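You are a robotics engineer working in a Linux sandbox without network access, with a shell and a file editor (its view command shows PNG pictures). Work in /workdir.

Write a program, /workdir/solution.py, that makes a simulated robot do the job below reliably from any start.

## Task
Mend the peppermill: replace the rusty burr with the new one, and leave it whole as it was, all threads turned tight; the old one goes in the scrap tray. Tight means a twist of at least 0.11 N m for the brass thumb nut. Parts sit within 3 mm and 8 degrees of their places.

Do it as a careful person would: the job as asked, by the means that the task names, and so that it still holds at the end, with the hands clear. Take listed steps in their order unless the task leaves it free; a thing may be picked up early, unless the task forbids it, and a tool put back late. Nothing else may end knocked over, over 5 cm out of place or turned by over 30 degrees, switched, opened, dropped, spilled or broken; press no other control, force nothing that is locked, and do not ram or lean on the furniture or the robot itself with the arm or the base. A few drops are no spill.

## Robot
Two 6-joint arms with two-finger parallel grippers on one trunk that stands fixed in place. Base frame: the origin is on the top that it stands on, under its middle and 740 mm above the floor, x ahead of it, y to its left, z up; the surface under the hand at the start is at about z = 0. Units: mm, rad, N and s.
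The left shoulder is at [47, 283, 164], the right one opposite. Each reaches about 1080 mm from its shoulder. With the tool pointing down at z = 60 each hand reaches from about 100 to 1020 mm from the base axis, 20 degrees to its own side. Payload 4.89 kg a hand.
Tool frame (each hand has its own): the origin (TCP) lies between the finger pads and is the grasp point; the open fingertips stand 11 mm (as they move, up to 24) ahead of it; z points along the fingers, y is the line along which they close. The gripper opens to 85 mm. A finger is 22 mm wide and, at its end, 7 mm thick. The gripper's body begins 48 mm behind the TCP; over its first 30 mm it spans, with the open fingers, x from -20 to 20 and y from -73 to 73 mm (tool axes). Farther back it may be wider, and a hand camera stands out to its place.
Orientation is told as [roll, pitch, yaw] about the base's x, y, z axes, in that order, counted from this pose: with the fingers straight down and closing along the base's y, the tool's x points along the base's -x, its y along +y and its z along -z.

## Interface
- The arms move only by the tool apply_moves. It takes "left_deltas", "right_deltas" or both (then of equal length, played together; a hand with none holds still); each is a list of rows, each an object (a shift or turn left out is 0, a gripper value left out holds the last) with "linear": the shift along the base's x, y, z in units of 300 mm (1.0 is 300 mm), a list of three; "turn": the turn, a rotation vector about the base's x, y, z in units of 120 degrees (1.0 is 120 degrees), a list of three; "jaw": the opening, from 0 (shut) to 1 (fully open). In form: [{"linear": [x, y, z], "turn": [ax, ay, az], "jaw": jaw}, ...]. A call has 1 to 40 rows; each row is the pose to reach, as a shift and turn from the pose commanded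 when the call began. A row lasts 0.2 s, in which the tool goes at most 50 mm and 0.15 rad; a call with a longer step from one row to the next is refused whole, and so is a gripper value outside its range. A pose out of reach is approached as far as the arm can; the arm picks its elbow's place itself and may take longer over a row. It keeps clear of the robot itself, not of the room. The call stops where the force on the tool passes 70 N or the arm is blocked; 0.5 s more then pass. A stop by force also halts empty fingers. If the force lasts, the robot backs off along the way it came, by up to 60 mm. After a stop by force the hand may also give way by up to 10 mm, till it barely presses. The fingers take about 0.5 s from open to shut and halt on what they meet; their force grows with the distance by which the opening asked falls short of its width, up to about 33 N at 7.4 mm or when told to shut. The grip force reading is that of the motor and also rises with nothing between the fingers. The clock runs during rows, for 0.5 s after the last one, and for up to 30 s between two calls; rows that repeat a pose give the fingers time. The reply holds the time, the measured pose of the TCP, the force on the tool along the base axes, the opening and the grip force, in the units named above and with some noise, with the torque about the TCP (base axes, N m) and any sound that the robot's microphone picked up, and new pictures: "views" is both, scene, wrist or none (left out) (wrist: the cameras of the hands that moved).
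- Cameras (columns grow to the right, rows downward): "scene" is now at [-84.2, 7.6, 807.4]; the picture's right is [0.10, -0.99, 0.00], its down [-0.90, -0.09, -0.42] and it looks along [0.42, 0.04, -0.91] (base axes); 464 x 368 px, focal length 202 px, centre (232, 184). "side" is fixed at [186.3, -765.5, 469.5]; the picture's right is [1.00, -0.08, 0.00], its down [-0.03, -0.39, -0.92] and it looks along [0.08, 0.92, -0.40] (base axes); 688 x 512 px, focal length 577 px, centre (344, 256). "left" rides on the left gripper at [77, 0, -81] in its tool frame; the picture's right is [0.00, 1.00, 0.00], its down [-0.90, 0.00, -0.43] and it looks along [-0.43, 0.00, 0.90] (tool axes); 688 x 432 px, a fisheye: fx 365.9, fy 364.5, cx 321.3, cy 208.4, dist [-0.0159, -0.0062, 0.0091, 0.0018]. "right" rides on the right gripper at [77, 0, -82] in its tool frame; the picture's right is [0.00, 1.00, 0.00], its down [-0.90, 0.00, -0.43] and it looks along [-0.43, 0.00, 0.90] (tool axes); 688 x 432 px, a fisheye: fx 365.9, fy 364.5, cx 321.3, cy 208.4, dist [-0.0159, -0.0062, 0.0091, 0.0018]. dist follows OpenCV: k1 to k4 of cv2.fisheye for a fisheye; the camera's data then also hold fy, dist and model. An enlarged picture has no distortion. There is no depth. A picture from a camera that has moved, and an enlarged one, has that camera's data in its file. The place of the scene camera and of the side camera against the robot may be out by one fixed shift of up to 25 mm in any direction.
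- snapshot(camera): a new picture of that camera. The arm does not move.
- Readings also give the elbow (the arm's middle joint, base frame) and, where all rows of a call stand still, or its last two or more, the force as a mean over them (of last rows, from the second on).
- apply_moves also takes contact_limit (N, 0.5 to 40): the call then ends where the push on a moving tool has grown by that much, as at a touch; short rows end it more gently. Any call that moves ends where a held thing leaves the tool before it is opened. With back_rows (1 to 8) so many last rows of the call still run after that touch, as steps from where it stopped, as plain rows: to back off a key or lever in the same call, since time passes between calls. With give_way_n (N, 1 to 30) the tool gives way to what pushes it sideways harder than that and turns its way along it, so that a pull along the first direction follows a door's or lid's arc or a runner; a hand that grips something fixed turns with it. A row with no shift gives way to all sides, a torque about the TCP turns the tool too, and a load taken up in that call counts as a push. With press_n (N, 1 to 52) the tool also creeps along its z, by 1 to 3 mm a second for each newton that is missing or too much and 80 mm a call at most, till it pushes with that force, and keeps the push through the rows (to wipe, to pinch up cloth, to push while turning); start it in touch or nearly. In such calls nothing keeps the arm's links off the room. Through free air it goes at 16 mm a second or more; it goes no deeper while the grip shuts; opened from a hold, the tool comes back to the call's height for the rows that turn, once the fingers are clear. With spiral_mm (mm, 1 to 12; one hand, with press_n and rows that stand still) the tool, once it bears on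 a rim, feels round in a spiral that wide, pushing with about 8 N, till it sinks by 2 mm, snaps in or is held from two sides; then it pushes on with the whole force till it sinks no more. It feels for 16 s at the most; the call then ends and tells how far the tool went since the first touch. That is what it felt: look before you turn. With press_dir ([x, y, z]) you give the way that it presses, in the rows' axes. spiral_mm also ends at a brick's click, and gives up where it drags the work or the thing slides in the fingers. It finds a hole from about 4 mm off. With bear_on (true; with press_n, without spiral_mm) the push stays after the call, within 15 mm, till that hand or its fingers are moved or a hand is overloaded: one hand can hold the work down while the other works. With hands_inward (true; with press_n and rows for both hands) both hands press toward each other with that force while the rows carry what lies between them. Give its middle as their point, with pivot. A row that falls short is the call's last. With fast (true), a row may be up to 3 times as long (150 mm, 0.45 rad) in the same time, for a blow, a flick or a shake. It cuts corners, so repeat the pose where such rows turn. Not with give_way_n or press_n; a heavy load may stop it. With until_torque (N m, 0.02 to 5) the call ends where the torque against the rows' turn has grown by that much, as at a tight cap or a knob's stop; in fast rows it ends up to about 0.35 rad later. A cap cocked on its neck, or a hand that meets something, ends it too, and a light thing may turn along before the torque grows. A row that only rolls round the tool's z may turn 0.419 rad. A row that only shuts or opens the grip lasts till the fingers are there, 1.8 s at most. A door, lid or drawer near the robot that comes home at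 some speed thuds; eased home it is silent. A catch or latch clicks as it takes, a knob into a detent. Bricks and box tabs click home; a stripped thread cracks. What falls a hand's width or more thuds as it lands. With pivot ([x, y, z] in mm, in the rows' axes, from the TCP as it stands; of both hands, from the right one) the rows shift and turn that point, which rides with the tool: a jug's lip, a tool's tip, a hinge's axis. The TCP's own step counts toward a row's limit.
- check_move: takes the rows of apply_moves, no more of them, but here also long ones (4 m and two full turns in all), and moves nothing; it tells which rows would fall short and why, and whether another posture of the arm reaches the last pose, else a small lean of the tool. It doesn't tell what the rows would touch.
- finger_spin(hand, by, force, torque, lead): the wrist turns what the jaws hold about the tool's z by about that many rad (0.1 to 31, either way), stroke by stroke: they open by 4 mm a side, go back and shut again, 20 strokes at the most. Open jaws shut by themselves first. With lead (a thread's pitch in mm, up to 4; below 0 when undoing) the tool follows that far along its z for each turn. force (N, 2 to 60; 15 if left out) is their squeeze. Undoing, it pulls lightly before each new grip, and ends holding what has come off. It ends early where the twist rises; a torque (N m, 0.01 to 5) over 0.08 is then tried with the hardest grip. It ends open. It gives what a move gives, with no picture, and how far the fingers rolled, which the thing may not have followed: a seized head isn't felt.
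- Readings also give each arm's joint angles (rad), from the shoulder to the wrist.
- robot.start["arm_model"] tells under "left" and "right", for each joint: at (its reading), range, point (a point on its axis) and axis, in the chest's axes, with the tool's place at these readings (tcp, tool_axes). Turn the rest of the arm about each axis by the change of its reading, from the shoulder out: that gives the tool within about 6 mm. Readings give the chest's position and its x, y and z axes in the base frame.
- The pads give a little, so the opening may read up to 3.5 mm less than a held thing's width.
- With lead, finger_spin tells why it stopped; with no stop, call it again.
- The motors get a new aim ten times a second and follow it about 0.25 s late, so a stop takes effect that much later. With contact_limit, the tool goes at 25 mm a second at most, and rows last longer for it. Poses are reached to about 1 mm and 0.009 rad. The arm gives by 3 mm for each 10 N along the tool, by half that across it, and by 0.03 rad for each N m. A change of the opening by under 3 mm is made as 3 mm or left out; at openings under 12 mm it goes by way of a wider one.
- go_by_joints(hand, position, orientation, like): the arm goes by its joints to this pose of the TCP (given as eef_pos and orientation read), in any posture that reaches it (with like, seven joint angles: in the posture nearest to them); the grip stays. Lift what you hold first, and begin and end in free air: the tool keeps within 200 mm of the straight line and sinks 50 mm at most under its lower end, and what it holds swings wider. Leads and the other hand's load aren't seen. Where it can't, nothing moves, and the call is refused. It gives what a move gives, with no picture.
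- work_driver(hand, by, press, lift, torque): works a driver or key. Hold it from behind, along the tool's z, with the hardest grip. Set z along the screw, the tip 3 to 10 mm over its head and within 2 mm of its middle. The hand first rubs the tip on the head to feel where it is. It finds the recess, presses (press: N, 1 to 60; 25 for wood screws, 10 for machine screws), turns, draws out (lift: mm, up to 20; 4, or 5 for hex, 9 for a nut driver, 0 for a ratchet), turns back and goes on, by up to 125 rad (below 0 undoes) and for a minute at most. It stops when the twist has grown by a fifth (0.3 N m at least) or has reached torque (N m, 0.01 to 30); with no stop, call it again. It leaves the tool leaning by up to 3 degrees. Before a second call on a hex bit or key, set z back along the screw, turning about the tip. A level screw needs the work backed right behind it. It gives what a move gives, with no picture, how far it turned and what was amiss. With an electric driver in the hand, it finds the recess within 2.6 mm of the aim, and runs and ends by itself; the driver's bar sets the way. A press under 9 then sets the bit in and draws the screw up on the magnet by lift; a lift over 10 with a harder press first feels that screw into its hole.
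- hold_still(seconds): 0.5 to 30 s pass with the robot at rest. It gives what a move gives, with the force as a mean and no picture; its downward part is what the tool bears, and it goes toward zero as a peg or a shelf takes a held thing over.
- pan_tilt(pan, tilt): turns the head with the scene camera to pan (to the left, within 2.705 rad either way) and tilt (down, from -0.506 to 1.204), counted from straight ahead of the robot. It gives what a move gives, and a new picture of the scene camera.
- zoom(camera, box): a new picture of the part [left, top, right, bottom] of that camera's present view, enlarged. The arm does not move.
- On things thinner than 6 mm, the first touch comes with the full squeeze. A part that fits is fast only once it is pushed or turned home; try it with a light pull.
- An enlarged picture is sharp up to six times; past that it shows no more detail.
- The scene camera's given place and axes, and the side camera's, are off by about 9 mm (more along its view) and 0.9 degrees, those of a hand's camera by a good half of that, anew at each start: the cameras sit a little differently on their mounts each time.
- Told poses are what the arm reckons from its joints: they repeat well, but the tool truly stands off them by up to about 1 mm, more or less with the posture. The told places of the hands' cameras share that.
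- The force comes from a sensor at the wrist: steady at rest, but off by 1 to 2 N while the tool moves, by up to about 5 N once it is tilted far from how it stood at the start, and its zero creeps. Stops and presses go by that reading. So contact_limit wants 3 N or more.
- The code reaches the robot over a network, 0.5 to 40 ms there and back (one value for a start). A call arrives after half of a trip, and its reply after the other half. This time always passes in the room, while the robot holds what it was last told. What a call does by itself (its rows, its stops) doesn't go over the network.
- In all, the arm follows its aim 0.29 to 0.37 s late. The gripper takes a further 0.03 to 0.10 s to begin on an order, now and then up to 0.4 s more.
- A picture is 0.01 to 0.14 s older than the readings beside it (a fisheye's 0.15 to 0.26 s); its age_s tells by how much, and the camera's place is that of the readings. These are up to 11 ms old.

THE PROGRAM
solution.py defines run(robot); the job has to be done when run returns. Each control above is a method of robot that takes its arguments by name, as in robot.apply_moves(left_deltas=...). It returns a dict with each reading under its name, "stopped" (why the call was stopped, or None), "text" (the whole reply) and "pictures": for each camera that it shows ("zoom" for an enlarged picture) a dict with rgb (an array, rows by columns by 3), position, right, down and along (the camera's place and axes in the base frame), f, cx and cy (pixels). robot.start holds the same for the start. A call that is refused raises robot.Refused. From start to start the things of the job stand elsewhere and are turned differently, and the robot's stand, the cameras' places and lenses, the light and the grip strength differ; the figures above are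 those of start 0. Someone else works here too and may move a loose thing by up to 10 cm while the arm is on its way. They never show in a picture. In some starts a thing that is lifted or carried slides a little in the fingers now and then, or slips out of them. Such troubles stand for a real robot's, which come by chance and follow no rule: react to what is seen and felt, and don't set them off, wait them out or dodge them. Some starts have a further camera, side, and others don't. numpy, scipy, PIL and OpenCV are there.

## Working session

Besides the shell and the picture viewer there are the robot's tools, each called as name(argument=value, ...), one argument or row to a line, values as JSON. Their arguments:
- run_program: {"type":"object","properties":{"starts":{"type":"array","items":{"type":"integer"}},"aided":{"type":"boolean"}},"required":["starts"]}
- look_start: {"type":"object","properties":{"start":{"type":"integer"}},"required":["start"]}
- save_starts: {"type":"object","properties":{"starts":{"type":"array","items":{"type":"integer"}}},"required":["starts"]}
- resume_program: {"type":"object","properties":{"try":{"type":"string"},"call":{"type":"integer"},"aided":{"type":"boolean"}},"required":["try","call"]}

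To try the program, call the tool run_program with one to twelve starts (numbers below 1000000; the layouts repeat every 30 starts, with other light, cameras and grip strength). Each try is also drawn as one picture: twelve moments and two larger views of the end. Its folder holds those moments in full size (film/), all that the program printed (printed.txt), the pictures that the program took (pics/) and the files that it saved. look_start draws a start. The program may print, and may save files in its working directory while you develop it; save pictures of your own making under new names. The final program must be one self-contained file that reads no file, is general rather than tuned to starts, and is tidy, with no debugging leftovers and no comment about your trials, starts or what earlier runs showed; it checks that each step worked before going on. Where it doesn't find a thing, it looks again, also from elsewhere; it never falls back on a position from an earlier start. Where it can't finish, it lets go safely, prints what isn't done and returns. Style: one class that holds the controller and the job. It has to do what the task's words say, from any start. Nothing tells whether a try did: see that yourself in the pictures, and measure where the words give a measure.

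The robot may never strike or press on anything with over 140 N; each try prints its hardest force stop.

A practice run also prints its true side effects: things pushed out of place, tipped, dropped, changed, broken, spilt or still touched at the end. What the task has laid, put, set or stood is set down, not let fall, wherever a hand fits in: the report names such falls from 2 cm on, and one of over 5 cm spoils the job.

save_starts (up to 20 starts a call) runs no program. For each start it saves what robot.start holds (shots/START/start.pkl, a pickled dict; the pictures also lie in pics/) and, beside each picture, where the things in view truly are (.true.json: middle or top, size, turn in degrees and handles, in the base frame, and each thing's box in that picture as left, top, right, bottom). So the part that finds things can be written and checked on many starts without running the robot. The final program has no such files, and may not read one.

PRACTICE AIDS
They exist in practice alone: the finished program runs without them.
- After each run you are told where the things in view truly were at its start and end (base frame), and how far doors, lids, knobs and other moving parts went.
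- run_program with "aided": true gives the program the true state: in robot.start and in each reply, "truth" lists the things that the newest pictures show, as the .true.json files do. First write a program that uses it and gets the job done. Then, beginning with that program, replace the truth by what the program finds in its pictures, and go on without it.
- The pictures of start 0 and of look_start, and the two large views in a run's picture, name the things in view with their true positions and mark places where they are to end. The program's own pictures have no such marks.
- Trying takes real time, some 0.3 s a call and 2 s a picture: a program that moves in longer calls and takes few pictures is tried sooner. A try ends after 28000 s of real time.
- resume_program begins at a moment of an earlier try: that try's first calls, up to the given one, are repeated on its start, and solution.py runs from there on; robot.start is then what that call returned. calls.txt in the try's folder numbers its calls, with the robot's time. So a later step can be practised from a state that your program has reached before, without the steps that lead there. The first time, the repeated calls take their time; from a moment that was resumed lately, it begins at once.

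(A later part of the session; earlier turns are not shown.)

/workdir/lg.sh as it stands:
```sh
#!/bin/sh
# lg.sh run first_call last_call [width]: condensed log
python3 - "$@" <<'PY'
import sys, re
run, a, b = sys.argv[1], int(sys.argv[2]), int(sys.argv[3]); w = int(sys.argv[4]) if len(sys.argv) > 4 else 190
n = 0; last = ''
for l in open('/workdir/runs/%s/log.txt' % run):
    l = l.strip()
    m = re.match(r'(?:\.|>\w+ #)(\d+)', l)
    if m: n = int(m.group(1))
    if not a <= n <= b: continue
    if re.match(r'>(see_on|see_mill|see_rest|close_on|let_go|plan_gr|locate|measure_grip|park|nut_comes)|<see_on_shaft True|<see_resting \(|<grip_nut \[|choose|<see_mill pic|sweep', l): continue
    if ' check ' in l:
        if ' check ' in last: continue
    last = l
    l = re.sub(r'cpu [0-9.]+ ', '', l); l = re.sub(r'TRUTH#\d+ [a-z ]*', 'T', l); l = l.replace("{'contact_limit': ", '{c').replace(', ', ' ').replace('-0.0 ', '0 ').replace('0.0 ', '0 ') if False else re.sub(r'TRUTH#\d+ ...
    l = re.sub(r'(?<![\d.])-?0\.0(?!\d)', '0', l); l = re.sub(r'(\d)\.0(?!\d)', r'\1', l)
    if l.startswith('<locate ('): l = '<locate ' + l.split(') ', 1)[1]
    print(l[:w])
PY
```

```bash
cd /workdir && python3 summ.py 044 q; ./lg.sh 044_start100 0 60
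```

```text
82 ok calls 418 clock 679.7 cal ['0.680'] spirals 1 torque ['0.260'] ['#232 the hopper slipped out of the fingers']
84 FAIL calls 291 clock 553.3 cal ['0.643'] spirals 0 torque [] ['#35 the thumb nut is not where it was', '#170 the hand was stopped on its way down', '#174 the hand was stopped on its way down', '#178 the hand was stopped on its way down', '#182 the hand was stopped on its way down', '#186 the hand was stopped on its way down', '#190 the hand was stopped on its way down', '#194 the hand was stopped on its way down', '#198 the hand was stopped on its way down', '#202 the hand was stopped on its way down', '#206 the hand was stopped on its way down', '#210 the hand was stopped on its way down', '#214 the hand was stopped on its way down', '#218 the hand was stopped on its way down', '#222 the hand was stopped on its way down', '#226 the hand was stopped on its way down', '#226 Stopped: the thumb nut could not be brought to its place. Not done: ta', '#230 the hand was stopped on its way down', '#234 the hand was stopped on its way down', '#238 the hand was stopped on its way down', '#242 the hand was stopped on its way down', '#246 the hand was stopped on its way down', '#250 the hand was stopped on its way down', '#254 the hand was stopped on its way down', '#258 the hand was stopped on its way down', '#262 the hand was stopped on its way down', '#266 the hand was stopped on its way down', '#270 the hand was stopped on its way down', '#274 the hand was stopped on its way down', '#278 the hand was stopped on its way down', '#282 the hand was stopped on its way down', '#286 the hand was stopped on its way down', '#290 the hand was stopped on its way down', '#290 The hand is not clear: the thumb nut could not be brought to its place']
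85 ok calls 396 clock 636.9 cal ['0.691'] spirals 2 torque ['0.280'] []
93 ok calls 402 clock 654.8 cal ['0.708'] spirals 2 torque ['0.230'] ['#240 the crank is not where it was']
94 ok calls 401 clock 654.3 cal ['0.600'] spirals 4 torque ['0.250'] []
95 ok calls 385 clock 627.0 cal ['0.781'] spirals 1 torque ['0.250'] ['#206 the hopper is not where it was']
96 ok calls 408 clock 644.4 cal ['0.556'] spirals 2 torque ['0.220'] []
97 ok calls 417 clock 681.9 cal ['0.650'] spirals 3 torque ['0.260'] ['#35 the thumb nut is not where it was', '#282 the mill had moved']
98 ok calls 403 clock 650.2 cal ['0.615'] spirals 1 torque ['0.280'] []
99 ok calls 372 clock 579.4 cal ['0.717'] spirals 0 torque ['0.290'] []
100 FAIL calls 235 clock 515.5 cal ['0.782'] spirals 0 torque [] ['#35 the thumb nut is not where it was', '#230 Stopped: the thumb nut was not found. Not done: take off the thumb nut']
101 ok calls 402 clock 649.0 cal ['0.707'] spirals 1 torque ['0.270'] ['#237 the hopper is not where it was', '#300 the thumb nut did not go down on the shaft']
('measure_grip', 'crank') 46 med 0.92 [(0.7, '94#273'), (0.715, '94#285'), (0.767, '94#108'), (0.78, '94#269')]
('measure_grip', 'hopper') 43 med 0.87 [(0.745, '82#266'), (0.746, '82#262'), (0.783, '94#240'), (0.794, '82#272')]
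('measure_grip', 'new burr') 36 med 0.90 [(0.827, '95#195'), (0.828, '93#198'), (0.829, '93#200'), (0.839, '95#197')]
('measure_grip', 'rusty burr') 10 med 0.88 [(0.857, '94#151'), (0.868, '85#160'), (0.871, '96#155'), (0.874, '93#151')]
('measure_grip', 'thumb nut') 45 med 0.91 [(0.848, '99#290'), (0.86, '101#309'), (0.865, '99#87'), (0.866, '94#88')]
('see_mill', 'mill body') 214 med 0.72 [(0.179, '101#241'), (0.195, '98#401'), (0.195, '98#401'), (0.197, '101#241')]
('see_on_shaft', 'crank') 30 med 0.94 [(0.824, '94#399'), (0.824, '94#99'), (0.857, '93#400'), (0.887, '101#99')]
('see_on_shaft', 'hopper') 22 med 0.93 [(0.293, '101#237'), (0.368, '101#237'), (0.86, '82#276'), (0.903, '93#236')]
('see_on_shaft', 'new burr') 10 med 0.80 [(0.707, '96#206'), (0.713, '95#202'), (0.75, '99#205'), (0.751, '98#206')]
('see_on_shaft', 'rusty burr') 10 med 0.76 [(0.704, '101#144'), (0.741, '93#139'), (0.75, '96#139'), (0.757, '85#143')]
('see_on_shaft', 'thumb nut') 51 med 0.92 [(0.23, '100#35'), (0.251, '84#39'), (0.266, '100#39'), (0.266, '100#39')]
('see_resting', 'crank') 72 med 0.56 [(0.012, '93#242'), (0.169, '93#253'), (0.174, '93#248'), (0.18, '93#248')]
('see_resting', 'hopper') 115 med 0.83 [(0.023, '95#208'), (0.192, '95#214'), (0.245, '95#219'), (0.278, '95#214')]
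('see_resting', 'new burr') 20 med 0.88 [(0.86, '101#168'), (0.867, '93#174'), (0.867, '97#193'), (0.871, '101#177')]
('see_resting', 'rusty burr') 10 med 0.84 [(0.781, '101#162'), (0.795, '94#157'), (0.827, '82#161'), (0.83, '96#161')]
('see_resting', 'thumb nut') 2136 med 0.23 [(0.0, '100#158'), (0.0, '100#158'), (0.0, '100#158'), (0.0, '100#55')]
>get_ready #0
>survey #2
>find_leaflet #11 [pic#5 pic#8 pic#11]
<find_leaflet None T[477 -104] yaw -89 tilt 0 z [0 265] | est (376 -112 0 | 1.1 0 0) err [-101 -8]
>find_tray #11 spares tray [pic#5 pic#8 pic#11]
<find_tray True T[234 -333] yaw -103 tilt 0 z [0 12] | est (228 -337.6 0 | 76.4 0 0) err [-6 -4.6]
>find_tray #11 scrap tray [pic#5 pic#8 pic#11]
<find_tray True T[166 167] yaw -72 tilt 0 z [0 22] | est (160.5 161.5 0 | 107.3 0 0) err [-5.5 -5.5]
>find_mill #11 [pic#5 pic#8 pic#11]
<find_mill True T[268 -164] yaw -27 tilt 0 z [0 137] | est (266.3 -169.8 0 | 153.4 0 0) err [-1.7 -5.8]
>calibrate #14
adjust [1.271 5.83 -1.073 -0.001 0.009 0.001 1.191 5.711 -0.005 0.043 0.051 -0.002 0.024 0.055 0] 0.739
adjust [1.293 5.845 -1.068 -0.002 0.009 0.001 1.208 5.72 -0.005 0.051 0.038 -0.001 0.008 0.02 0] 0.782
<calibrate True mount (1.3 5.8 -1.1 | -0.1 0.5 0.1) T[268 -164] yaw -27 tilt 0 z [0 137] | est (267.5 -164.1 0 | 153.1 0 0) err [-0.5 -0.1]
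>find_tray #30 spares tray [pic#5 pic#8 pic#11]
<find_tray True T[234 -333] yaw -103 tilt 0 z [0 12] | est (232.8 -332.9 0 | 76.5 0 0) err [-1.2 0.1]
>bring #30 thumb nut park is_parked
>pick #30 thumb nut
>unscrew #30
>measure_nut #30
.31 t56  [266.2 -170.2 199.9] [-0.003 0.002 -1.526] F [-0.7 0.6 -1] Mz 0.01 gap 42
match pic#35 mill body [(265.4 -163.1 0 | 153.1 0 0) 0.792]
match pic#35 thumb nut [(265.5 -163.1 136.1 | 153.1 0.3 0) 0.230]
is_part thumb nut False q 0.23 col 0.58 rg 0.07 bg -0.64 g 0.02
match pic#35 thumb nut [(265.5 -163.1 136.2 | 153.1 0.8 0) 0.270]
is_part thumb nut False q 0.27 col 0.58 rg 0.08 bg -0.63 g 0.01
<see_on_shaft False cpu 0.4
<locate RAISED InterruptedError('the thumb nut is not where it was')
<measure_nut RAISED InterruptedError('the thumb nut is not where it was')
<unscrew RAISED InterruptedError('the thumb nut is not where it was')
<pick RAISED InterruptedError('the thumb nut is not where it was')
PRINT the thumb nut is not where it was; trying again
>search #35 thumb nut
.36 t68  [267.2 -164.4 199.8] [0.002 0 2.669] F [-0.3 0.9 0.1] Mz 0.03 gap 85.2
match pic#39 mill body [(265.5 -163.1 -0.1 | 153.1 0 0) 0.718]
match pic#39 thumb nut [(265.5 -163.1 125.6 | 153.1 -0.6 0) 0.266]
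is_part thumb nut False q 0.27 col 1.00 rg 0.07 bg -0.95 g -0.16
match pic#39 thumb nut [(265.5 -163.1 125.6 | 153.1 -0.6 0) 0.266]
is_part thumb nut False q 0.27 col 1.00 rg 0.07 bg -0.95 g -0.16
<see_on_shaft False cpu 0.4
>scan #39 thumb nut [267.55 -164.08] 0.550
match pic#44 thumb nut [(226.2 -150.2 77.5 | -26.7 89.9 0.2) 0.711]
match pic#44 thumb nut [(242.7 -147.2 77.6 | -33.5 89.6 180) 0.455]
match pic#44 thumb nut [(242.6 -145.8 77.5 | 138.7 90 -4) 0.453]
match pic#44 thumb nut [(238.1 -155.9 77.5 | -15.1 89.9 179.9) 0.413]
match pic#44 thumb nut [(228.2 -134.6 77.5 | -32.4 89.9 0.1) 0.358]
match pic#44 thumb nut [(226.5 -149.6 77.5 | -26.8 89.9 0) 0.689]
match pic#44 thumb nut [(246 -142 77.5 | 113 89.9 0.1) 0.258]
match pic#44 thumb nut [(233 -129 77.5 | 118 89.9 179.9) 0.261]
match pic#44 thumb nut [(239.8 -131.5 84 | -26.9 0 180) 0.202]
match pic#44 thumb nut [(235.5 -163.2 77.5 | 6.4 90 179.9) 0.391]
match pic#44 thumb nut [(245.4 -127.3 65 | 153.1 0 0) 0.161]
match pic#44 thumb nut [(244.1 -143.2 77.5 | 99.2 89.9 0) 0.226]
match pic#44 thumb nut [(230 -131.6 77.5 | -177.8 90 179.9) 0.231]
match pic#44 thumb nut [(233.7 -168 77.5 | 23.7 89.9 -179.6) 0.328]
match pic#44 thumb nut [(242.5 -121.5 77.5 | -85.1 89.9 -0.3) 0.164]
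match pic#44 thumb nut [(243.2 -132.7 77.5 | -113.9 90 179.5) 0.179]
match pic#44 thumb nut [(247.3 -124 77.5 | -117.3 90 -0.2) 0.335]
match pic#44 thumb nut [(231.2 -168.1 77.5 | -119.3 90 178) 0.345]
match pic#44 thumb nut [(239.7 -130.6 77.5 | -145.9 90 -179.5) 0.152]
match pic#44 thumb nut [(256 -119.5 77.5 | -117.3 89.9 -0.2) 0.386]
is_part thumb nut False q 0.71 col 0.00 rg 0.11 bg -0.02 g -0.67
match pic#46 thumb nut [(202.8 -140.3 12.5 | -21.6 89.9 0.4) 0.150]
match pic#46 thumb nut [(222.8 -142.2 12.5 | 154.2 89.7 0.1) 0.386]
match pic#46 thumb nut [(217.4 -153.4 12.5 | -13.4 90 -179.4) 0.248]
match pic#46 thumb nut [(206.4 -136.3 12.5 | -34.8 90 -5.3) 0.248]
match pic#46 thumb nut [(205 -137.3 12.5 | 5.2 89.9 0) 0.142]
match pic#46 thumb nut [(230.3 -127.6 12.4 | 153 89.6 0.1) 0.392]
match pic#46 thumb nut [(224.1 -137.2 12.5 | 177.3 90 -6.2) 0.131]
match pic#46 thumb nut [(211.7 -123.8 12.5 | -37.7 90 1.5) 0.163]
match pic#46 thumb nut [(214.3 -135.7 0 | 153.1 0 0) 0.102]
match pic#46 thumb nut [(215 -133.8 19 | -26.9 0 180) 0.128]
match pic#46 thumb nut [(220 -149.7 12.5 | -134.5 90 104) 0.181]
match pic#46 thumb nut [(214.6 -119.3 12.5 | -68 89.9 -0.1) 0.145]
match pic#46 thumb nut [(221.9 -126.6 12.5 | -144.9 90 0) 0.132]
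match pic#46 thumb nut [(203.3 -154 12.5 | 27.9 89.9 0.3) 0.110]
match pic#46 thumb nut [(215.3 -121.1 12.5 | -89.9 90 0.3) 0.125]
match pic#46 thumb nut [(200 -151.8 12.5 | -114.7 90 -176.9) 0.108]
match pic#46 thumb nut [(207.1 -145.1 12.5 | -118.6 90 -0.2) 0.197]
match pic#46 thumb nut [(215.1 -135.5 12.5 | 87.6 89.9 -0.1) 0.078]
match pic#46 thumb nut [(220.5 -118.8 12.5 | -116.9 90 -0.3) 0.207]
match pic#46 thumb nut [(201.7 -156.1 12.5 | 64.1 90 0.2) 0.103]
is_part thumb nut False q 0.39 col 0.00 rg -0.06 bg 0.03 g -0.57
match pic#48 thumb nut [(350.8 -186 12.5 | 70.6 90 0.2) 0.313]
match pic#48 thumb nut [(351 -184.1 12.5 | 61.3 89.9 0) 0.300]
match pic#48 thumb nut [(366.5 -178.4 0 | 153.1 0 0) 0.225]
match pic#48 thumb nut [(354.3 -171.7 12.5 | -113.4 89.9 0.1) 0.290]
match pic#48 thumb nut [(369.6 -182 12.5 | 153.2 90 0) 0.244]
match pic#48 thumb nut [(368.4 -182.6 12.5 | 133.1 89.9 0) 0.083]
match pic#48 thumb nut [(336.2 -181.5 12.5 | -117.1 89.9 0.1) 0.250]
match pic#48 thumb nut [(377 -181 12.5 | 174.9 89.9 0.3) 0.151]
match pic#48 thumb nut [(346.8 -181.5 12.5 | -10.3 89.9 0.3) 0.160]
match pic#48 thumb nut [(350.4 -172.2 12.5 | -27 89.9 -0.1) 0.254]
match pic#48 thumb nut [(358.6 -178.7 19 | -26.9 0 180) 0.172]
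match pic#48 thumb nut [(357.3 -170.2 12.5 | -87.5 89.9 0) 0.213]
match pic#48 thumb nut [(360.9 -173.2 12.5 | -46.2 90 -0.7) 0.193]
match pic#48 thumb nut [(375.3 -183.9 12.5 | -165.2 89.9 0.3) 0.080]
match pic#48 thumb nut [(334.7 -177.1 12.5 | 83.7 89.9 0) 0.255]
match pic#48 thumb nut [(355.9 -182.9 12.5 | 36.6 90 -0.2) 0.176]
match pic#48 thumb nut [(353.2 -154 12.5 | -146.5 89.9 0.1) 0.136]
match pic#48 thumb nut [(347.9 -187.4 12.5 | 17.7 90 0.9) 0.189]
match pic#48 thumb nut [(362.1 -167.4 12.5 | -76.1 89.8 -0.1) 0.166]
match pic#48 thumb nut [(366.3 -174.6 12.5 | -70.1 90 179.9) 0.140]
is_part thumb nut False q 0.31 col 0.00 rg -0.15 bg 0.24 g -0.58
match pic#50 thumb nut [(247.4 -190 77.5 | 51.7 90 -180) 0.397]
match pic#50 thumb nut [(251.8 -192 77.4 | -115.6 89.7 0.1) 0.438]
match pic#50 thumb nut [(234.2 -195.1 77.5 | -120.3 89.9 179.5) 0.458]
match pic#50 thumb nut [(260.4 -217.2 77.4 | 63.3 89.3 0) 0.493]
match pic#50 thumb nut [(245.2 -188.2 77.5 | -140.5 90 -0.6) 0.298]
match pic#50 thumb nut [(262.5 -193.6 77.6 | 86.9 89.7 -180) 0.371]
match pic#50 thumb nut [(228.7 -191.8 77.5 | 43.1 89.8 0) 0.312]
match pic#50 thumb nut [(261 -209 77.5 | 81.2 89.9 0.1) 0.347]
match pic#50 thumb nut [(236 -173.6 77.5 | 16.4 89.9 179.7) 0.299]
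match pic#50 thumb nut [(232.5 -190.5 84 | -26.9 0 -180) 0.300]
match pic#50 thumb nut [(262.5 -202.8 65 | 153.1 0 0) 0.214]
match pic#50 thumb nut [(226.6 -189.2 77.5 | 20.6 89.9 0.1) 0.210]
match pic#50 thumb nut [(257.4 -194.6 77.5 | 104 90 -179.9) 0.262]
match pic#50 thumb nut [(234.3 -178 77.5 | 173.6 89.9 0.1) 0.302]
match pic#50 thumb nut [(217.7 -174.9 77.5 | -7 89.8 -0.1) 0.179]
match pic#50 thumb nut [(271.1 -212.7 77.5 | 111.8 89.9 0.2) 0.274]
match pic#50 thumb nut [(221.8 -175.7 77.5 | -26.7 89.9 0) 0.242]
match pic#50 thumb nut [(254 -198.4 77.5 | 136.7 90 180) 0.202]
match pic#50 thumb nut [(269.6 -209.9 77.5 | 137.7 89.9 -0.1) 0.234]
match pic#50 thumb nut [(266 -205.9 77.5 | 158.3 89.9 -0.4) 0.319]
is_part thumb nut False q 0.49 col 0.00 rg -0.19 bg 0.26 g -0.67
<scan False cpu 21.8
>scan #50 thumb nut [190 -110] 0.550
match pic#55 thumb nut [(311.4 -201.1 12.5 | 71.9 89.9 -0.1) 0.050]
match pic#55 thumb nut [(317.1 -182.1 12.5 | -106.9 90 0) 0.000]
match pic#55 thumb nut [(316.6 -201.1 12.5 | 93.6 90 0.1) 0.005]
match pic#55 thumb nut [(308.2 -204.1 12.5 | 54.3 89.9 0.1) 0.105]
match pic#55 thumb nut [(317.8 -184.8 12.5 | -81.9 89.9 0) 0.150]
match pic#55 thumb nut [(319.5 -183.3 12.5 | -126.9 90 0) 0.002]
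match pic#55 thumb nut [(313.5 -197.2 0 | 153.1 0 0) 0.100]
match pic#55 thumb nut [(312.4 -196.5 19 | -26.9 0 -180) 0.051]
match pic#55 thumb nut [(328 -172.9 12.5 | -166.9 90 0) 0.000]
match pic#55 thumb nut [(329 -195.4 12.5 | 116.9 90 -1.3) 0.175]
match pic#55 thumb nut [(309.3 -185.5 12.5 | -66.9 90 0) 0.002]
match pic#55 thumb nut [(321.8 -177.8 12.5 | -146.9 90 0) 0.000]
match pic#55 thumb nut [(306.9 -201.8 12.5 | 34.4 90 0.4) 0.077]
match pic#55 thumb nut [(328.2 -175.7 12.5 | 173.1 90 0) 0.000]
match pic#55 thumb nut [(311.8 -174.3 12.5 | -6.9 90 0) 0.000]
match pic#55 thumb nut [(314.2 -185.8 12.5 | -44.6 90 -0.5) 0.102]
match pic#55 thumb nut [(329.2 -196.3 12.5 | 134.1 90 0.6) 0.101]
match pic#55 thumb nut [(316.2 -186.6 12.5 | -31 90 -0.8) 0.126]
match pic#55 thumb nut [(314.5 -177.1 12.5 | 13.1 90 0) 0.000]
match pic#55 thumb nut [(345.5 -200.2 12.5 | 156.1 89.9 0.2) 0.149]
is_part thumb nut False q 0.17 col 0.00 rg 0.52 bg 0.05 g -1.88
match pic#57 thumb nut [(254.8 -192 77.6 | 72.6 89.6 -180) 0.381]
match pic#57 thumb nut [(251.2 -190.1 77.6 | 63.6 89.6 -179.9) 0.408]
match pic#57 thumb nut [(241.2 -206.3 77.3 | 63.3 89.2 0) 0.546]
match pic#57 thumb nut [(238.5 -204.9 77.3 | 63.1 89.1 0) 0.591]
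match pic#57 thumb nut [(240.2 -184.8 77.5 | 40.2 89.9 -179.9) 0.296]
match pic#57 thumb nut [(255.6 -192.2 77.5 | 81.4 90 179.9) 0.366]
match pic#57 thumb nut [(255.2 -211.5 77.5 | -98.1 90 179.2) 0.287]
match pic#57 thumb nut [(225.4 -190.4 77.5 | 41.9 90 -0.5) 0.296]
match pic#57 thumb nut [(262.4 -194.2 77.5 | -76 90 -0.2) 0.267]
match pic#57 thumb nut [(256.8 -201.4 84 | -26.9 0 180) 0.237]
match pic#57 thumb nut [(260.1 -202.1 65 | 153.1 0 0) 0.188]
match pic#57 thumb nut [(233.9 -173.1 77.5 | 17.9 90 179.3) 0.345]
match pic#57 thumb nut [(262.9 -202.4 77.5 | 133.1 90 -179.5) 0.170]
match pic#57 thumb nut [(221.9 -188.6 77.5 | 25.1 89.8 0) 0.278]
match pic#57 thumb nut [(260.6 -212.3 77.5 | -67.2 89.9 180) 0.185]
match pic#57 thumb nut [(280.3 -202.1 77.5 | 171.3 89.9 0.3) 0.340]
match pic#57 thumb nut [(280.2 -204.7 77.5 | 154.2 89.9 0.4) 0.366]
match pic#57 thumb nut [(268 -206.8 77.5 | 144.7 89.9 0) 0.233]
match pic#57 thumb nut [(250.6 -198.4 77.5 | -26.7 89.9 0) 0.259]
match pic#57 thumb nut [(220.2 -175.6 77.5 | -14.8 89.9 -0.3) 0.170]
is_part thumb nut False q 0.59 col 0.00 rg -0.17 bg 0.26 g -0.70
match pic#59 thumb nut [(276.2 -195.7 77.5 | -104.6 89.9 0) 0.466]
match pic#59 thumb nut [(267.5 -212.1 77.5 | 62.9 89.9 0.2) 0.589]
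match pic#59 thumb nut [(267.5 -212.1 77.5 | 62.3 89.9 -0.2) 0.589]
match pic#59 thumb nut [(276.4 -195.2 77.5 | -118.4 89.8 -0.1) 0.642]
match pic#59 thumb nut [(278.8 -196.4 77.4 | -102.2 89.6 0) 0.422]
match pic#59 thumb nut [(266.2 -213.1 77.5 | 83.2 89.9 -0.2) 0.309]
match pic#59 thumb nut [(275.9 -203 65 | 153.1 0 0) 0.231]
match pic#59 thumb nut [(297.8 -209.9 77.5 | 178.8 89.9 -0.1) 0.162]
match pic#59 thumb nut [(272.4 -201.3 84 | -26.9 0 -180) 0.251]
match pic#59 thumb nut [(269.2 -212 77.5 | -134.3 89.9 179.9) 0.270]
match pic#59 thumb nut [(286.8 -207.8 77.5 | 157.5 90 3.6) 0.237]
match pic#59 thumb nut [(292.3 -192.4 77.5 | 113.6 90 -179.1) 0.238]
match pic#59 thumb nut [(279.1 -205 77.5 | -13.8 90 -2.9) 0.151]
match pic#59 thumb nut [(280.4 -203.7 77.5 | -34 90 -0.1) 0.151]
match pic#59 thumb nut [(289.5 -214.3 77.5 | 98.6 89.9 0) 0.186]
match pic#59 thumb nut [(280.7 -210.3 77.5 | 5.5 89.9 0.1) 0.137]
match pic#59 thumb nut [(284.3 -206.1 77.5 | 140.4 90 -179.3) 0.158]
match pic#59 thumb nut [(296.3 -208.7 77.5 | 7 90 179.8) 0.144]
match pic#59 thumb nut [(289.7 -193 77.5 | -51.8 90 177.5) 0.102]
match pic#59 thumb nut [(263.3 -196.3 77.5 | -133.4 90 1) 0.245]
is_part thumb nut False q 0.64 col 0.00 rg 0.06 bg 0.05 g -0.22
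match pic#61 thumb nut [(204.1 -266.3 12.5 | -105.2 90 179.8) 0.143]
match pic#61 thumb nut [(210.5 -249.4 12.5 | -104.3 89.9 0) 0.192]
match pic#61 thumb nut [(205.3 -265.6 12.5 | 86.8 90 0.3) 0.175]
match pic#61 thumb nut [(217.1 -258 12.5 | -124.9 90 0) 0.136]
match pic#61 thumb nut [(218 -270.4 12.5 | -114.5 90 179.1) 0.171]
match pic#61 thumb nut [(211.1 -249.3 12.5 | -96.3 89.9 -0.1) 0.166]
match pic#61 thumb nut [(185.3 -262.5 12.5 | -68.1 90 -179.5) 0.117]
match pic#61 thumb nut [(190.2 -275.2 5 | 153.1 0 0) 0.213]
match pic#61 thumb nut [(176.6 -278.8 17.5 | -16.5 89.7 0.1) 0.302]
match pic#61 thumb nut [(192.8 -279.4 24 | -26.9 0.2 -180) 0.237]
match pic#61 thumb nut [(179.8 -274.3 17.5 | -33.5 89.9 0.1) 0.233]
match pic#61 thumb nut [(187.7 -259.9 12.5 | 126 89.9 -0.1) 0.133]
match pic#61 thumb nut [(178.7 -276.1 17.5 | -1.1 89.9 0.1) 0.336]
match pic#61 thumb nut [(192.4 -283.2 17.5 | 42.2 89.9 -0.1) 0.219]
match pic#61 thumb nut [(212.3 -250.7 12.5 | -75.7 90 -0.7) 0.118]
match pic#61 thumb nut [(201.7 -267.6 17.5 | 45.3 89.9 -180) 0.209]
match pic#61 thumb nut [(195 -279.4 17.5 | -15.8 90 -179.2) 0.336]
match pic#61 thumb nut [(184.5 -278.5 17.5 | 9 90 -0.1) 0.174]
match pic#61 thumb nut [(197.1 -282.7 17.5 | 165.6 90 -5.2) 0.296]
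match pic#61 thumb nut [(215.8 -278 17.5 | -166.8 89.9 0) 0.094]
is_part thumb nut False q 0.34 col 0.00 rg -0.49 bg 0.48 g 0.02
<scan False cpu 20.7
```

```bash
cd /workdir && sed -n 1,460p main.py
```

```text
"""Mend the peppermill with the right arm and its wrist camera.

Things are found by fitting their outlines to pictures. Poses are 4x4 matrices in the base frame
(mm, rad). A part's origin is the middle of its foot; the crank's arm points along its -x. The hand's
frame is the base frame's when the fingers point down: z runs to the wrist, the camera is at -x.

A setback that another attempt may cure raises InterruptedError; RuntimeError ends the job.
"""
import cv2
import numpy as np
from numpy.linalg import inv, norm
from scipy.spatial.transform import Rotation

MILL, NUT, CRANK, HOPPER = "mill body", "thumb nut", "crank", "hopper"
OLD_BURR, NEW_BURR = "rusty burr", "new burr"
SCRAP, SPARES, LEAFLET = "scrap tray", "spares tray", "leaflet"

# Per part: width in the jaws, height, foot's height on the mill, fingertips' height above the foot.
WIDTH = {NUT: 24.5, CRANK: 20, HOPPER: 58, OLD_BURR: 31, NEW_BURR: 31}
HEIGHT = {NUT: 19, CRANK: 30, HOPPER: 48, OLD_BURR: 27, NEW_BURR: 27}
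SEAT = {NUT: 127, CRANK: 115, HOPPER: 65, OLD_BURR: 65, NEW_BURR: 65}
TIPS_ABOVE_FOOT = {NUT: 3.2, CRANK: 3.2, HOPPER: 18, OLD_BURR: 6.5, NEW_BURR: 5}
# Where a fallen part is pinched, and the pitches and rolls at which a part may come to rest.
PINCH = {NUT: (0, 0, 13), CRANK: (-60, 0, 25), HOPPER: (0, 0, 30), OLD_BURR: (0, 0, 13), NEW_BURR: (0, 0, 13)}
HUB = 0, 0, 6
BURR_RESTS = (0, 0), (1.57, 0), (2.15, 0), (np.pi, 0)
CRANK_RESTS = (0, 0), (-0.1, 1.22), (-0.1, -1.22), (0, 1.57), (0, -1.57), (0.27, np.pi)
RESTS = {NUT: ((0, 0), (1.57, 0), (np.pi, 0)), HOPPER: ((0, 0), (1.45, 0), (np.pi, 0)),
         CRANK: CRANK_RESTS, OLD_BURR: BURR_RESTS, NEW_BURR: BURR_RESTS}
RING_TOP, STUD_TOP, NUT_LOOSE, PITCH = 70.5, 137, 133, 1.0
TRAY_FLOOR = {SCRAP: 4, SPARES: 5}
TRAY_RIM = {SCRAP: 22, SPARES: 12}
TIGHT_AIM, TIGHT_ENOUGH = 0.22, 0.15  # N m; the job asks for 0.11

ARM_AXIS, WRIST_OFFSET, LEANING_REACH = np.array([60.0, -420.0]), 127, 800
WRIST_BEHIND_TCP, WRIST_LINK, WRIST_RADIUS = 242, 100, 55
ROBOT_FEET = (((60, -420), 210), ((60, 380), 180), ((0, 0), 110))  # places, and radii out of reach
LEFT_REST, LEFT_TURN = np.array([620, 290, 890]), np.array([0, -1.5, 0])
TIPS = 23.8  # how far the fingertips reach beyond the TCP at most
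CARRY, SURVEY = 220, 400
STROKE = 5.7
LEANS = 0, 0.2, 0.35, 0.5, -0.2, -0.35
TWELFTHS = np.array([0, -1, 1, -2, 2, -3, 3, -4, 4, -5, 5, 6]) * np.pi / 6
BETWEEN_FLUTES = TWELFTHS - np.pi / 12  # a burr has twelve, and twists if it is gripped on a ridge

# An outline point counts always, or only as the silhouette of a top or a bottom face.
ALWAYS, TOP, BOTTOM = 0, -1, 1


def frame(x=0.0, y=0.0, z=0.0, yaw=0.0, pitch=0.0, roll=0.0):
    """A pose, or an array of them if the arguments are arrays."""
    values = np.stack(np.broadcast_arrays(x, y, z, yaw, pitch, roll), -1).astype(float)
    flat = values.reshape(-1, 6)
    poses = np.tile(np.eye(4), (len(flat), 1, 1))
    poses[:, :3, :3] = Rotation.from_euler("ZYX", flat[:, 3:]).as_matrix()
    poses[:, :3, 3] = flat[:, :3]
    return poses.reshape(values.shape[:-1] + (4, 4))


def place(pose, points):
    return points @ np.swapaxes(pose[..., :3, :3], -1, -2) + pose[..., None, :3, 3]


def raised(pose, by):
    return frame(z=by) @ pose


def at_height(pose, z):
    return raised(pose, z - pose[2, 3])


def heading(pose):
    return np.arctan2(-pose[0, 1], pose[1, 1])


def is_upright(pose):
    return pose[2, 2] > 0.8


def has_heading(name, pose):
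    """Whether it shows which way a part in this pose is turned."""
    return name == CRANK or (-0.8 < pose[2, 2] and (name == HOPPER or not is_upright(pose)))


def wrap(angle):
    return (angle + np.pi) % (2 * np.pi) - np.pi


def facing(pose, other):
    """The pose, turned by half a turn if that brings its heading nearer to the other's."""
    return pose @ frame(yaw=np.pi * (np.cos(heading(pose) - heading(other)) < 0))


def span(reach, step):
    count = round(reach / step)
    return np.arange(-count, count + 1) * step


def grid(*axes):
    return np.stack(np.meshgrid(*axes, indexing="ij"), -1).reshape(-1, len(axes))


def neutral_yaw(pose):
    """The hand's yaw at this place when the wrist is in the middle of its range."""
    dx, dy = pose[:2, 3] - ARM_AXIS
    return np.arctan2(dy, dx) - np.arcsin(min(1, WRIST_OFFSET / np.hypot(dx, dy)))


def wrist_joints(hand):
    """The middles of the wrist's three housings at this pose of the hand."""
    last = hand @ frame(z=WRIST_BEHIND_TCP)
    left = frame(yaw=neutral_yaw(last))[:3, 1]
    back = np.cross(hand[:3, 2], left)
    middle = last[:3, 3] + WRIST_LINK * back / norm(back)
    return [last[:3, 3], middle, middle - WRIST_OFFSET * left]


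def path(start, goal, step=40):
    """Poses from start to goal, turning the way that the wrist allows."""
    ends = []
    for pose in (start, goal):
        yaw, pitch, roll = Rotation.from_matrix(pose[:3, :3]).as_euler("ZYX")
        middle = neutral_yaw(pose)
        ends.append(np.r_[pose[:3, 3], middle + wrap(yaw - middle), pitch, roll])
    change = ends[1] - ends[0]
    count = int(np.ceil(max(norm(change[:3]) / step, abs(change[3:]).sum() / 0.13, 1)))
    return frame(*np.linspace(*ends, count + 1)[1:].T)


def row(shift, turn):
    return {"linear": list(np.divide(shift, 300)), "turn": list(np.divide(turn, np.radians(120)))}


def circle(radius, z, count, kind=ALWAYS, x=0):
    """Outline points, each a place, a tangent and a kind."""
    angle = (np.arange(count) + 0.5) * 2 * np.pi / count
    c, s, ones = np.cos(angle), np.sin(angle), np.ones(count)
    return np.c_[x + radius * c, radius * s, z * ones, -s, c, 0 * ones, kind * ones]


def line(start, end, count, kind=ALWAYS):
    along = np.subtract(end, start)
    points = start + np.outer((np.arange(count) + 0.5) / count, along)
    return np.c_[points, np.tile([*along / norm(along), kind], (count, 1))]


def strip(x0, x1, half, z, count, kind=ALWAYS):
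    return np.r_[line((x0, -half, z), (x1, -half, z), count, kind),
                 line((x1, half, z), (x0, half, z), count, kind)]


def square(half, z, count, kind=ALWAYS):
    return np.r_[strip(-half, half, half, z, count, kind),
                 line((half, -half, z), (half, half, z), count, kind),
                 line((-half, half, z), (-half, -half, z), count, kind)]


def box(x0, x1, y0, y1, z0, z1):
    return "box", x0, x1, y0, y1, z0, z1


def block(half, z0, z1):
    return box(-half, half, -half, half, z0, z1)


def cone(r0, r1, z0, z1, x=0):
    return "cone", r0, r1, x, 0, z0, z1


def tray(name):
    rim = TRAY_RIM[name]
    return [box(-55, -50, -65, 65, 0, rim), box(50, 55, -65, 65, 0, rim),
            box(-55, 55, -65, -60, 0, rim), box(-55, 55, 60, 65, 0, rim)]


def fingers(gap):
    half = gap / 2
    return [box(-11, 11, half, half + 8, -TIPS, 14), box(-11, 11, -half - 8, -half, -TIPS, 14),
            box(-17, 17, half + 2, half + 30, 10, 48), box(-17, 17, -half - 30, -half - 2, 10, 48)]


def within(points, solids, margin):
    """Which points lie in the solids, these grown by the margin."""
    x, y, z = np.moveaxis(points, -1, 0)
    hit = np.zeros(x.shape, bool)
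    for kind, a, b, c, d, z0, z1 in solids:
        if kind == "box":
            across = [np.maximum(a - x, x - b), np.maximum(c - y, y - d)]
        else:
            across = [np.hypot(x - c, y - d) - a - (b - a) * np.clip((z - z0) / (z1 - z0), 0, 1)]
        beyond = np.array(across + [np.maximum(z0 - z, z - z1)])
        hit |= (norm(np.maximum(beyond, 0), axis=0) if margin > 0 else beyond.max(0)) < margin
    return hit


def flanks(solids, eye):
    """The lines along which a view from the side grazes the solids."""
    lines = []
    for kind, a, b, c, d, z0, z1 in solids:
        if kind == "box":
            ends = [((x, y, z0), (x, y, z1)) for x in (a, b) for y in (c, d)]
        else:
            dx, dy = eye[0] - c, eye[1] - d
            sides = np.arctan2(dy, dx) + np.array([-1, 1]) * np.arccos(min(a / np.hypot(dx, dy), 1))
            ends = [place(frame(c, d, 0, side), np.array([[a, 0, z0], [b, 0, z1]])) for side in sides]
        lines += [line(start, end, int(z1 - z0) // 2 + 2) for start, end in ends]
    return np.vstack(lines)


def fill(boxes):
    """Points spread through the boxes, a finger's thickness or so apart."""
    return np.vstack([grid(*(np.linspace(low, high, int((high - low) / 12) + 2)
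                             for low, high in zip(solid[1::2], solid[2::2]))) for solid in boxes])


def sample(image, pixels):
    flat = pixels.reshape(-1, 2).astype(np.float32)
    rows = np.resize(flat, (len(flat) // 1024 + 1, 1024, 2))
    values = cv2.remap(image, rows, None, cv2.INTER_LINEAR, borderMode=cv2.BORDER_REPLICATE)
    return values.reshape(-1, *image.shape[2:])[:len(flat)].reshape(pixels.shape[:-1] + image.shape[2:])


BURR_OUTLINE = np.r_[circle(5.22, 27, 32), circle(8.99, 27, 40), circle(15.2, 0, 36, BOTTOM)]
OUTLINE = {
    MILL: np.r_[square(43, 63.6, 20, TOP), square(43.25, 62.4, 20, BOTTOM), square(49.8, 8.2, 14, TOP),
                square(50.3, 0.5, 14, BOTTOM), circle(26.6, RING_TOP, 48), circle(31.1, RING_TOP, 48, TOP)],
    HOPPER: np.r_[circle(28.86, 48, 64), circle(26.28, 48, 64), circle(25.5, 0, 36, BOTTOM),
                  strip(11, 25, 4.1, 47.1, 10), strip(-25, -11, 4.1, 47.1, 10),
                  circle(5.6, 47.9, 16), circle(9.57, 47.9, 24, TOP)],
    NUT: np.r_[circle(7.97, 19, 40), circle(12.58, 15.14, 48), circle(12.35, 0, 48, BOTTOM)],
    CRANK: np.r_[square(9.82, 12, 10, TOP), square(9.71, 0.2, 10, BOTTOM), square(3.73, 12, 5),
                 strip(-56, -12, 6, 9.6, 20, TOP), strip(-56, -12, 6, 6.5, 20, BOTTOM),
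                 circle(10.84, 27.76, 36, TOP, -60.1), circle(10.95, 16.45, 36, BOTTOM, -60.1)],
    OLD_BURR: BURR_OUTLINE,
    NEW_BURR: BURR_OUTLINE,
    LEAFLET: np.r_[line((0, -210, 1), (0, 210, 1), 40), line((0, 210, 1), (138, 210, 264), 30),
                   line((0, -210, 1), (138, -210, 264), 30)],
}
FALLEN_BURR = np.r_[circle(5.22, 27, 20), circle(8.99, 27, 30), circle(15.3, 0, 40), circle(5.25, 0, 24),
                    circle(15.9, 17, 16, TOP)]
FALLEN_OUTLINE = {
    NUT: np.r_[circle(7.97, 19, 24), circle(12.58, 15.14, 30, TOP), circle(12.45, 0, 40), circle(3.7, 0, 24)],
    HOPPER: np.r_[circle(28.7, 47.6, 48), circle(26.28, 48, 30), circle(25.6, 0.9, 48), circle(17.3, 0, 48)],
    CRANK: np.r_[square(9.82, 12, 8, TOP), square(9.71, 0.2, 8, BOTTOM), square(3.73, 0, 4),
                 strip(-56, -12, 5.5, 10.6, 20, TOP), strip(-56, -12, 5.5, 5.3, 20, BOTTOM),
                 circle(4.5, 0.3, 12, x=-60), circle(9.5, 29.8, 20, TOP, -60)],
    OLD_BURR: FALLEN_BURR,
    NEW_BURR: FALLEN_BURR,
}
BURR_SOLIDS = [cone(15.85, 15.85, 0, 17), cone(15.85, 9.1, 17, 27)]
SOLIDS = {
    MILL: [block(50, 0, 8), block(38, 8, 62), block(43, 61.5, 64), cone(5, 5, 64, 127), cone(3, 3, 127, STUD_TOP)],
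    HOPPER: [cone(25.8, 25.8, 0, 22), cone(25.8, 29, 22, 32.5), cone(29, 29, 32.5, 47.4)],
    NUT: [cone(12.6, 12.6, 0, 15), cone(12.6, 8, 15, 19)],
    CRANK: [block(10, 0, 12), box(-68, -10, -6, 6, 6.3, 10),
            cone(11, 11, 15.8, 28.2, -60), cone(4.5, 4.5, 0.3, 6, -60)],
    OLD_BURR: BURR_SOLIDS,
    NEW_BURR: BURR_SOLIDS,
    SCRAP: tray(SCRAP),
    SPARES: tray(SPARES),
    LEAFLET: [box(max(z / 2 - 2, 0), 400, -210, 210, z, z + 38) for z in range(0, 265, 38)],
}
GRIPPER_BODY = [box(-20, 20, -73, 73, 48, 78), box(-45, 45, -45, 45, 78, 190), box(-100, -45, -30, 30, 60, 110)]

# Points that show a part's colour when it stands and when it has fallen.
FACE = {NUT: circle(4, 19, 12), HOPPER: circle(27.6, 48, 24), CRANK: line((-40, 0, 9.6), (-16, 0, 9.6), 12),
        OLD_BURR: circle(7.1, 27, 12), NEW_BURR: circle(7.1, 27, 12)}
CORE = {NUT: circle(8, 3, 12), HOPPER: np.r_[circle(23.5, 4, 24), circle(26, 44, 24)],
        CRANK: line((-40, 0, 8), (-16, 0, 8), 12), OLD_BURR: circle(9, 3, 12), NEW_BURR: circle(9, 3, 12)}
# The bounds of a thing's red and blue, as log ratios to its green, less those of the table.
BRASS = (-0.15, 0.45), (-3, -0.35)
COLOUR = {NUT: BRASS, HOPPER: BRASS, CRANK: ((-0.5, 0.05), (0, 0.7)),
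          OLD_BURR: ((0.08, 0.6), (-0.5, 0.15)), NEW_BURR: ((-0.4, 0.05), (-0.05, 0.5)),
          SCRAP: ((0.65, 3), (-1, 0.5)), SPARES: ((-1, -0.32), (0.28, 1))}


def showing(name, pose, eye, blockers=()):
    """The points of a thing's outline that show from the eye, past its own and the blockers' solids."""
    outline, local_eye = OUTLINE[name], place(inv(pose), eye)[0]
    if not is_upright(pose):
        outline = np.r_[FALLEN_OUTLINE[name], flanks(SOLIDS[name], local_eye)]
    sight = (local_eye - outline[:, :3]) / norm(local_eye - outline[:, :3], axis=1, keepdims=True)
    outward = sight[:, 0] * outline[:, 4] - sight[:, 1] * outline[:, 3]
    keep = (outward * np.sign(sight[:, 2]) * outline[:, 6] >= 0) & (abs((sight * outline[:, 3:6]).sum(1)) < 0.85)
    rays = place(pose, outline[keep, None, :3] + sight[keep, None] * np.arange(1, 170, 1.5)[:, None])
    hidden = np.zeros(len(rays), bool)
    for where, solids in [(pose, SOLIDS[name]), *blockers]:
        hidden |= within(place(inv(where), rays), solids, -0.7).any(1)
    return outline[keep][~hidden]


def bounds(name, pose):
    """The lowest and the highest corner of the box round a part."""
    points = place(pose, FALLEN_OUTLINE[name][:, :3])
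    return points.min(0), points.max(0)


def lying(name, turn):
    """The pose of a part, turned so, that lies on the floor with its middle over the origin."""
    low, high = bounds(name, turn)
    return frame(*-(low + high)[:2] / 2, -low[2]) @ turn


def ways_to_lie(name, yaw):
    poses = []
    for pitch, roll in RESTS[name]:
        rest = frame(yaw=yaw, pitch=pitch, roll=roll)
        count = (48 if name == CRANK else 18) if has_heading(name, rest) else 1
        poses += [turn @ lying(name, rest) for turn in frame(yaw=np.arange(count) * 2 * np.pi / count)]
    return poses


def is_capsized(name, pose):
    """Whether it is the crank on its back, which is taken by its hub and tipped over its knob."""
    return name == CRANK and pose[2, 2] < -0.55


def footing(name, pose):
    """A level frame on the floor under the place where a part is to be pinched."""
    if is_upright(pose):
        return frame(*pose[:3, 3], heading(pose))
    x, y, _ = place(pose, np.array(HUB if is_capsized(name, pose) else PINCH[name]))[0]
    yaw = heading(pose) if pose[2, 2] < -0.8 else np.arctan2(pose[1, 2], pose[0, 2])
    return frame(x, y, bounds(name, pose)[0][2], yaw)


def righting(name, grip):
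    """The lean of the hand that brings a part in this grip nearer to upright."""
    if is_capsized(name, grip) and norm(grip[:2, 3]) < 25 and abs(grip[0, 0]) > 0.7:
        return frame(pitch=1.35 if grip[0, 0] < 0 else -1.1)
    if abs(grip[1, 2]) > 0.4:
        return frame()
    return frame(pitch=np.clip(-np.arctan2(grip[0, 2], grip[2, 2]), -0.5, 1.0))


class MillMender:
    def __init__(self, robot):
        self.robot = robot
        self.state = robot.start
        self.aim = self.hand
        self.lens = self.view(robot.start["pictures"]["right"])
        self.camera_on_hand = inv(self.hand) @ self.lens["camera"]
        self.mount = np.eye(4)
        self.table_colour = None
        self.overview = []
        self.things = {}
        self.lost = {}
        self.held = None
        self.grip = None
        self.held_width = None

    # The arm

    @property
    def hand(self):
        return frame(*self.state["right_eef_pos"], *self.state["right_orientation"][::-1])

    @property
    def gap(self):
        return self.state["right_finger_gap"]

    def rows(self, poses):
        turns = Rotation.from_matrix(poses[:, :3, :3] @ self.aim[:3, :3].T).as_rotvec()
        for before, turn in zip(turns, turns[1:]):
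            if norm(turn - before) > np.pi:
                turn -= 2 * np.pi * turn / norm(turn)
        return [row((pose - self.aim)[:3, 3], turn) for pose, turn in zip(poses, turns)]

    def command(self, rows, goal, **options):
        """Plays the rows, and tells whether they were stopped or fell short of the goal."""
        self.state = self.robot.apply_moves(right_deltas=rows, **options)
        stopped, error = self.state["stopped"] or "", self.hand - goal
        ended_early = bool(stopped) or norm(error[:3, 3]) > 5 or norm(error[:3, :3]) > 0.08
        self.aim = self.hand if ended_early or "press_n" in options else goal
        self.check_grip("left the tool" in stopped)
        return ended_early

    def rest(self):
        self.state = self.robot.hold_still(seconds=0.6)
        self.check_grip(False)

    def check_grip(self, gone):
        if self.held and (gone or self.gap < 0.6 * self.held_width):
            name, self.held = self.held, None
            self.lost[name] = self.hand @ self.grip
            raise InterruptedError(f"the {name} slipped out of the fingers")

    def follow(self, poses, **options):
        for first in range(0, len(poses), 22):
            part = poses[first:first + 22]
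            if self.command(self.rows(part), part[-1], **options):
                return True
        return False

    def approach(self, *goals, step=40):
        """Goes through free air by way of the goals, as far as the arm can; tells whether it got there."""
        legs = zip((self.aim,) + goals, goals)
        return not self.follow(np.concatenate([path(start, goal, step) for start, goal in legs]))

    def move(self, *goals, step=40):
        if not self.approach(*goals, step=step):
            raise InterruptedError("the arm did not get where it was sent")

    def feel(self, goal, step=3, force=4):
        """Goes slowly, and tells whether a touch ended the move."""
        return self.follow(path(self.aim, goal, step), contact_limit=force)

    def lower(self, goal):
        """Goes down slowly where nothing should be in the way, and backs off if something is."""
        start = self.aim
        if self.feel(goal, step=8, force=6):
            self.move(start, step=20)
            raise InterruptedError("the hand was stopped on its way down")

    def settle(self, goal, tolerance=0.35):
        """Comes at the goal anew from above till the hand stands right over it."""
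        for _ in range(5):
            if norm((self.hand - goal)[:2, 3]) < tolerance:
                return
            self.follow(np.array([raised(goal, 3), goal]))

    def jaws(self, gap):
        self.command([{"jaw": min(gap / 85, 1)}], self.aim)

    def twist(self, angle, rise=0.0, rate=0.4, **options):
        """Rolls the upright hand about its own axis."""
        shares = np.linspace(0, 1, int(np.ceil(abs(angle) / rate)) + 1)[1:]
        rows = [row([0, 0, rise * share], [0, 0, angle * share]) for share in shares]
        return self.command(rows, self.aim @ frame(z=rise, yaw=angle), **options)

    def is_clear(self, poses, gap, margin, ignore=()):
        """Whether the hand, its wrist and what it holds keep off the known things at these poses."""
        points = place(poses, fill(fingers(gap) + GRIPPER_BODY)).reshape(-1, 3)
        wrist = np.vstack([wrist_joints(pose) for pose in poses])
        if wrist[:, 2].min() < WRIST_RADIUS + 20:
            return False
        if self.held:
            points = np.r_[points, place(poses @ self.grip, OUTLINE[self.held][::3, :3]).reshape(-1, 3)]
        return not any(within(place(inv(pose), body), SOLIDS[name], room).any()
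                       for name, pose in self.resting().items() if name not in ignore
                       for body, room in ((points, margin), (wrist, WRIST_RADIUS + 2 * margin)))

    def route(self, goal):
        """Up, across at the lowest height that is clear, and down."""
        for z in (CARRY, 280, 340, SURVEY):
            up, over = at_height(self.aim, max(z, self.aim[2, 3])), at_height(goal, max(z, goal[2, 3]))
            if self.is_clear(path(up, over, 20), 85, 12):
                break
        return up, over, goal

    def travel(self, goal):
        up, over, _ = self.route(goal)
        self.move(up, over, at_height(goal, max(goal[2, 3], CARRY - 20)))
        if goal[2, 3] < CARRY - 21:
            self.lower(goal)

    def look_from(self, x, y, z):
        self.approach(*self.route(frame(x, y, z, neutral_yaw(frame(x, y)))))

    def can_reach(self, goal):
```

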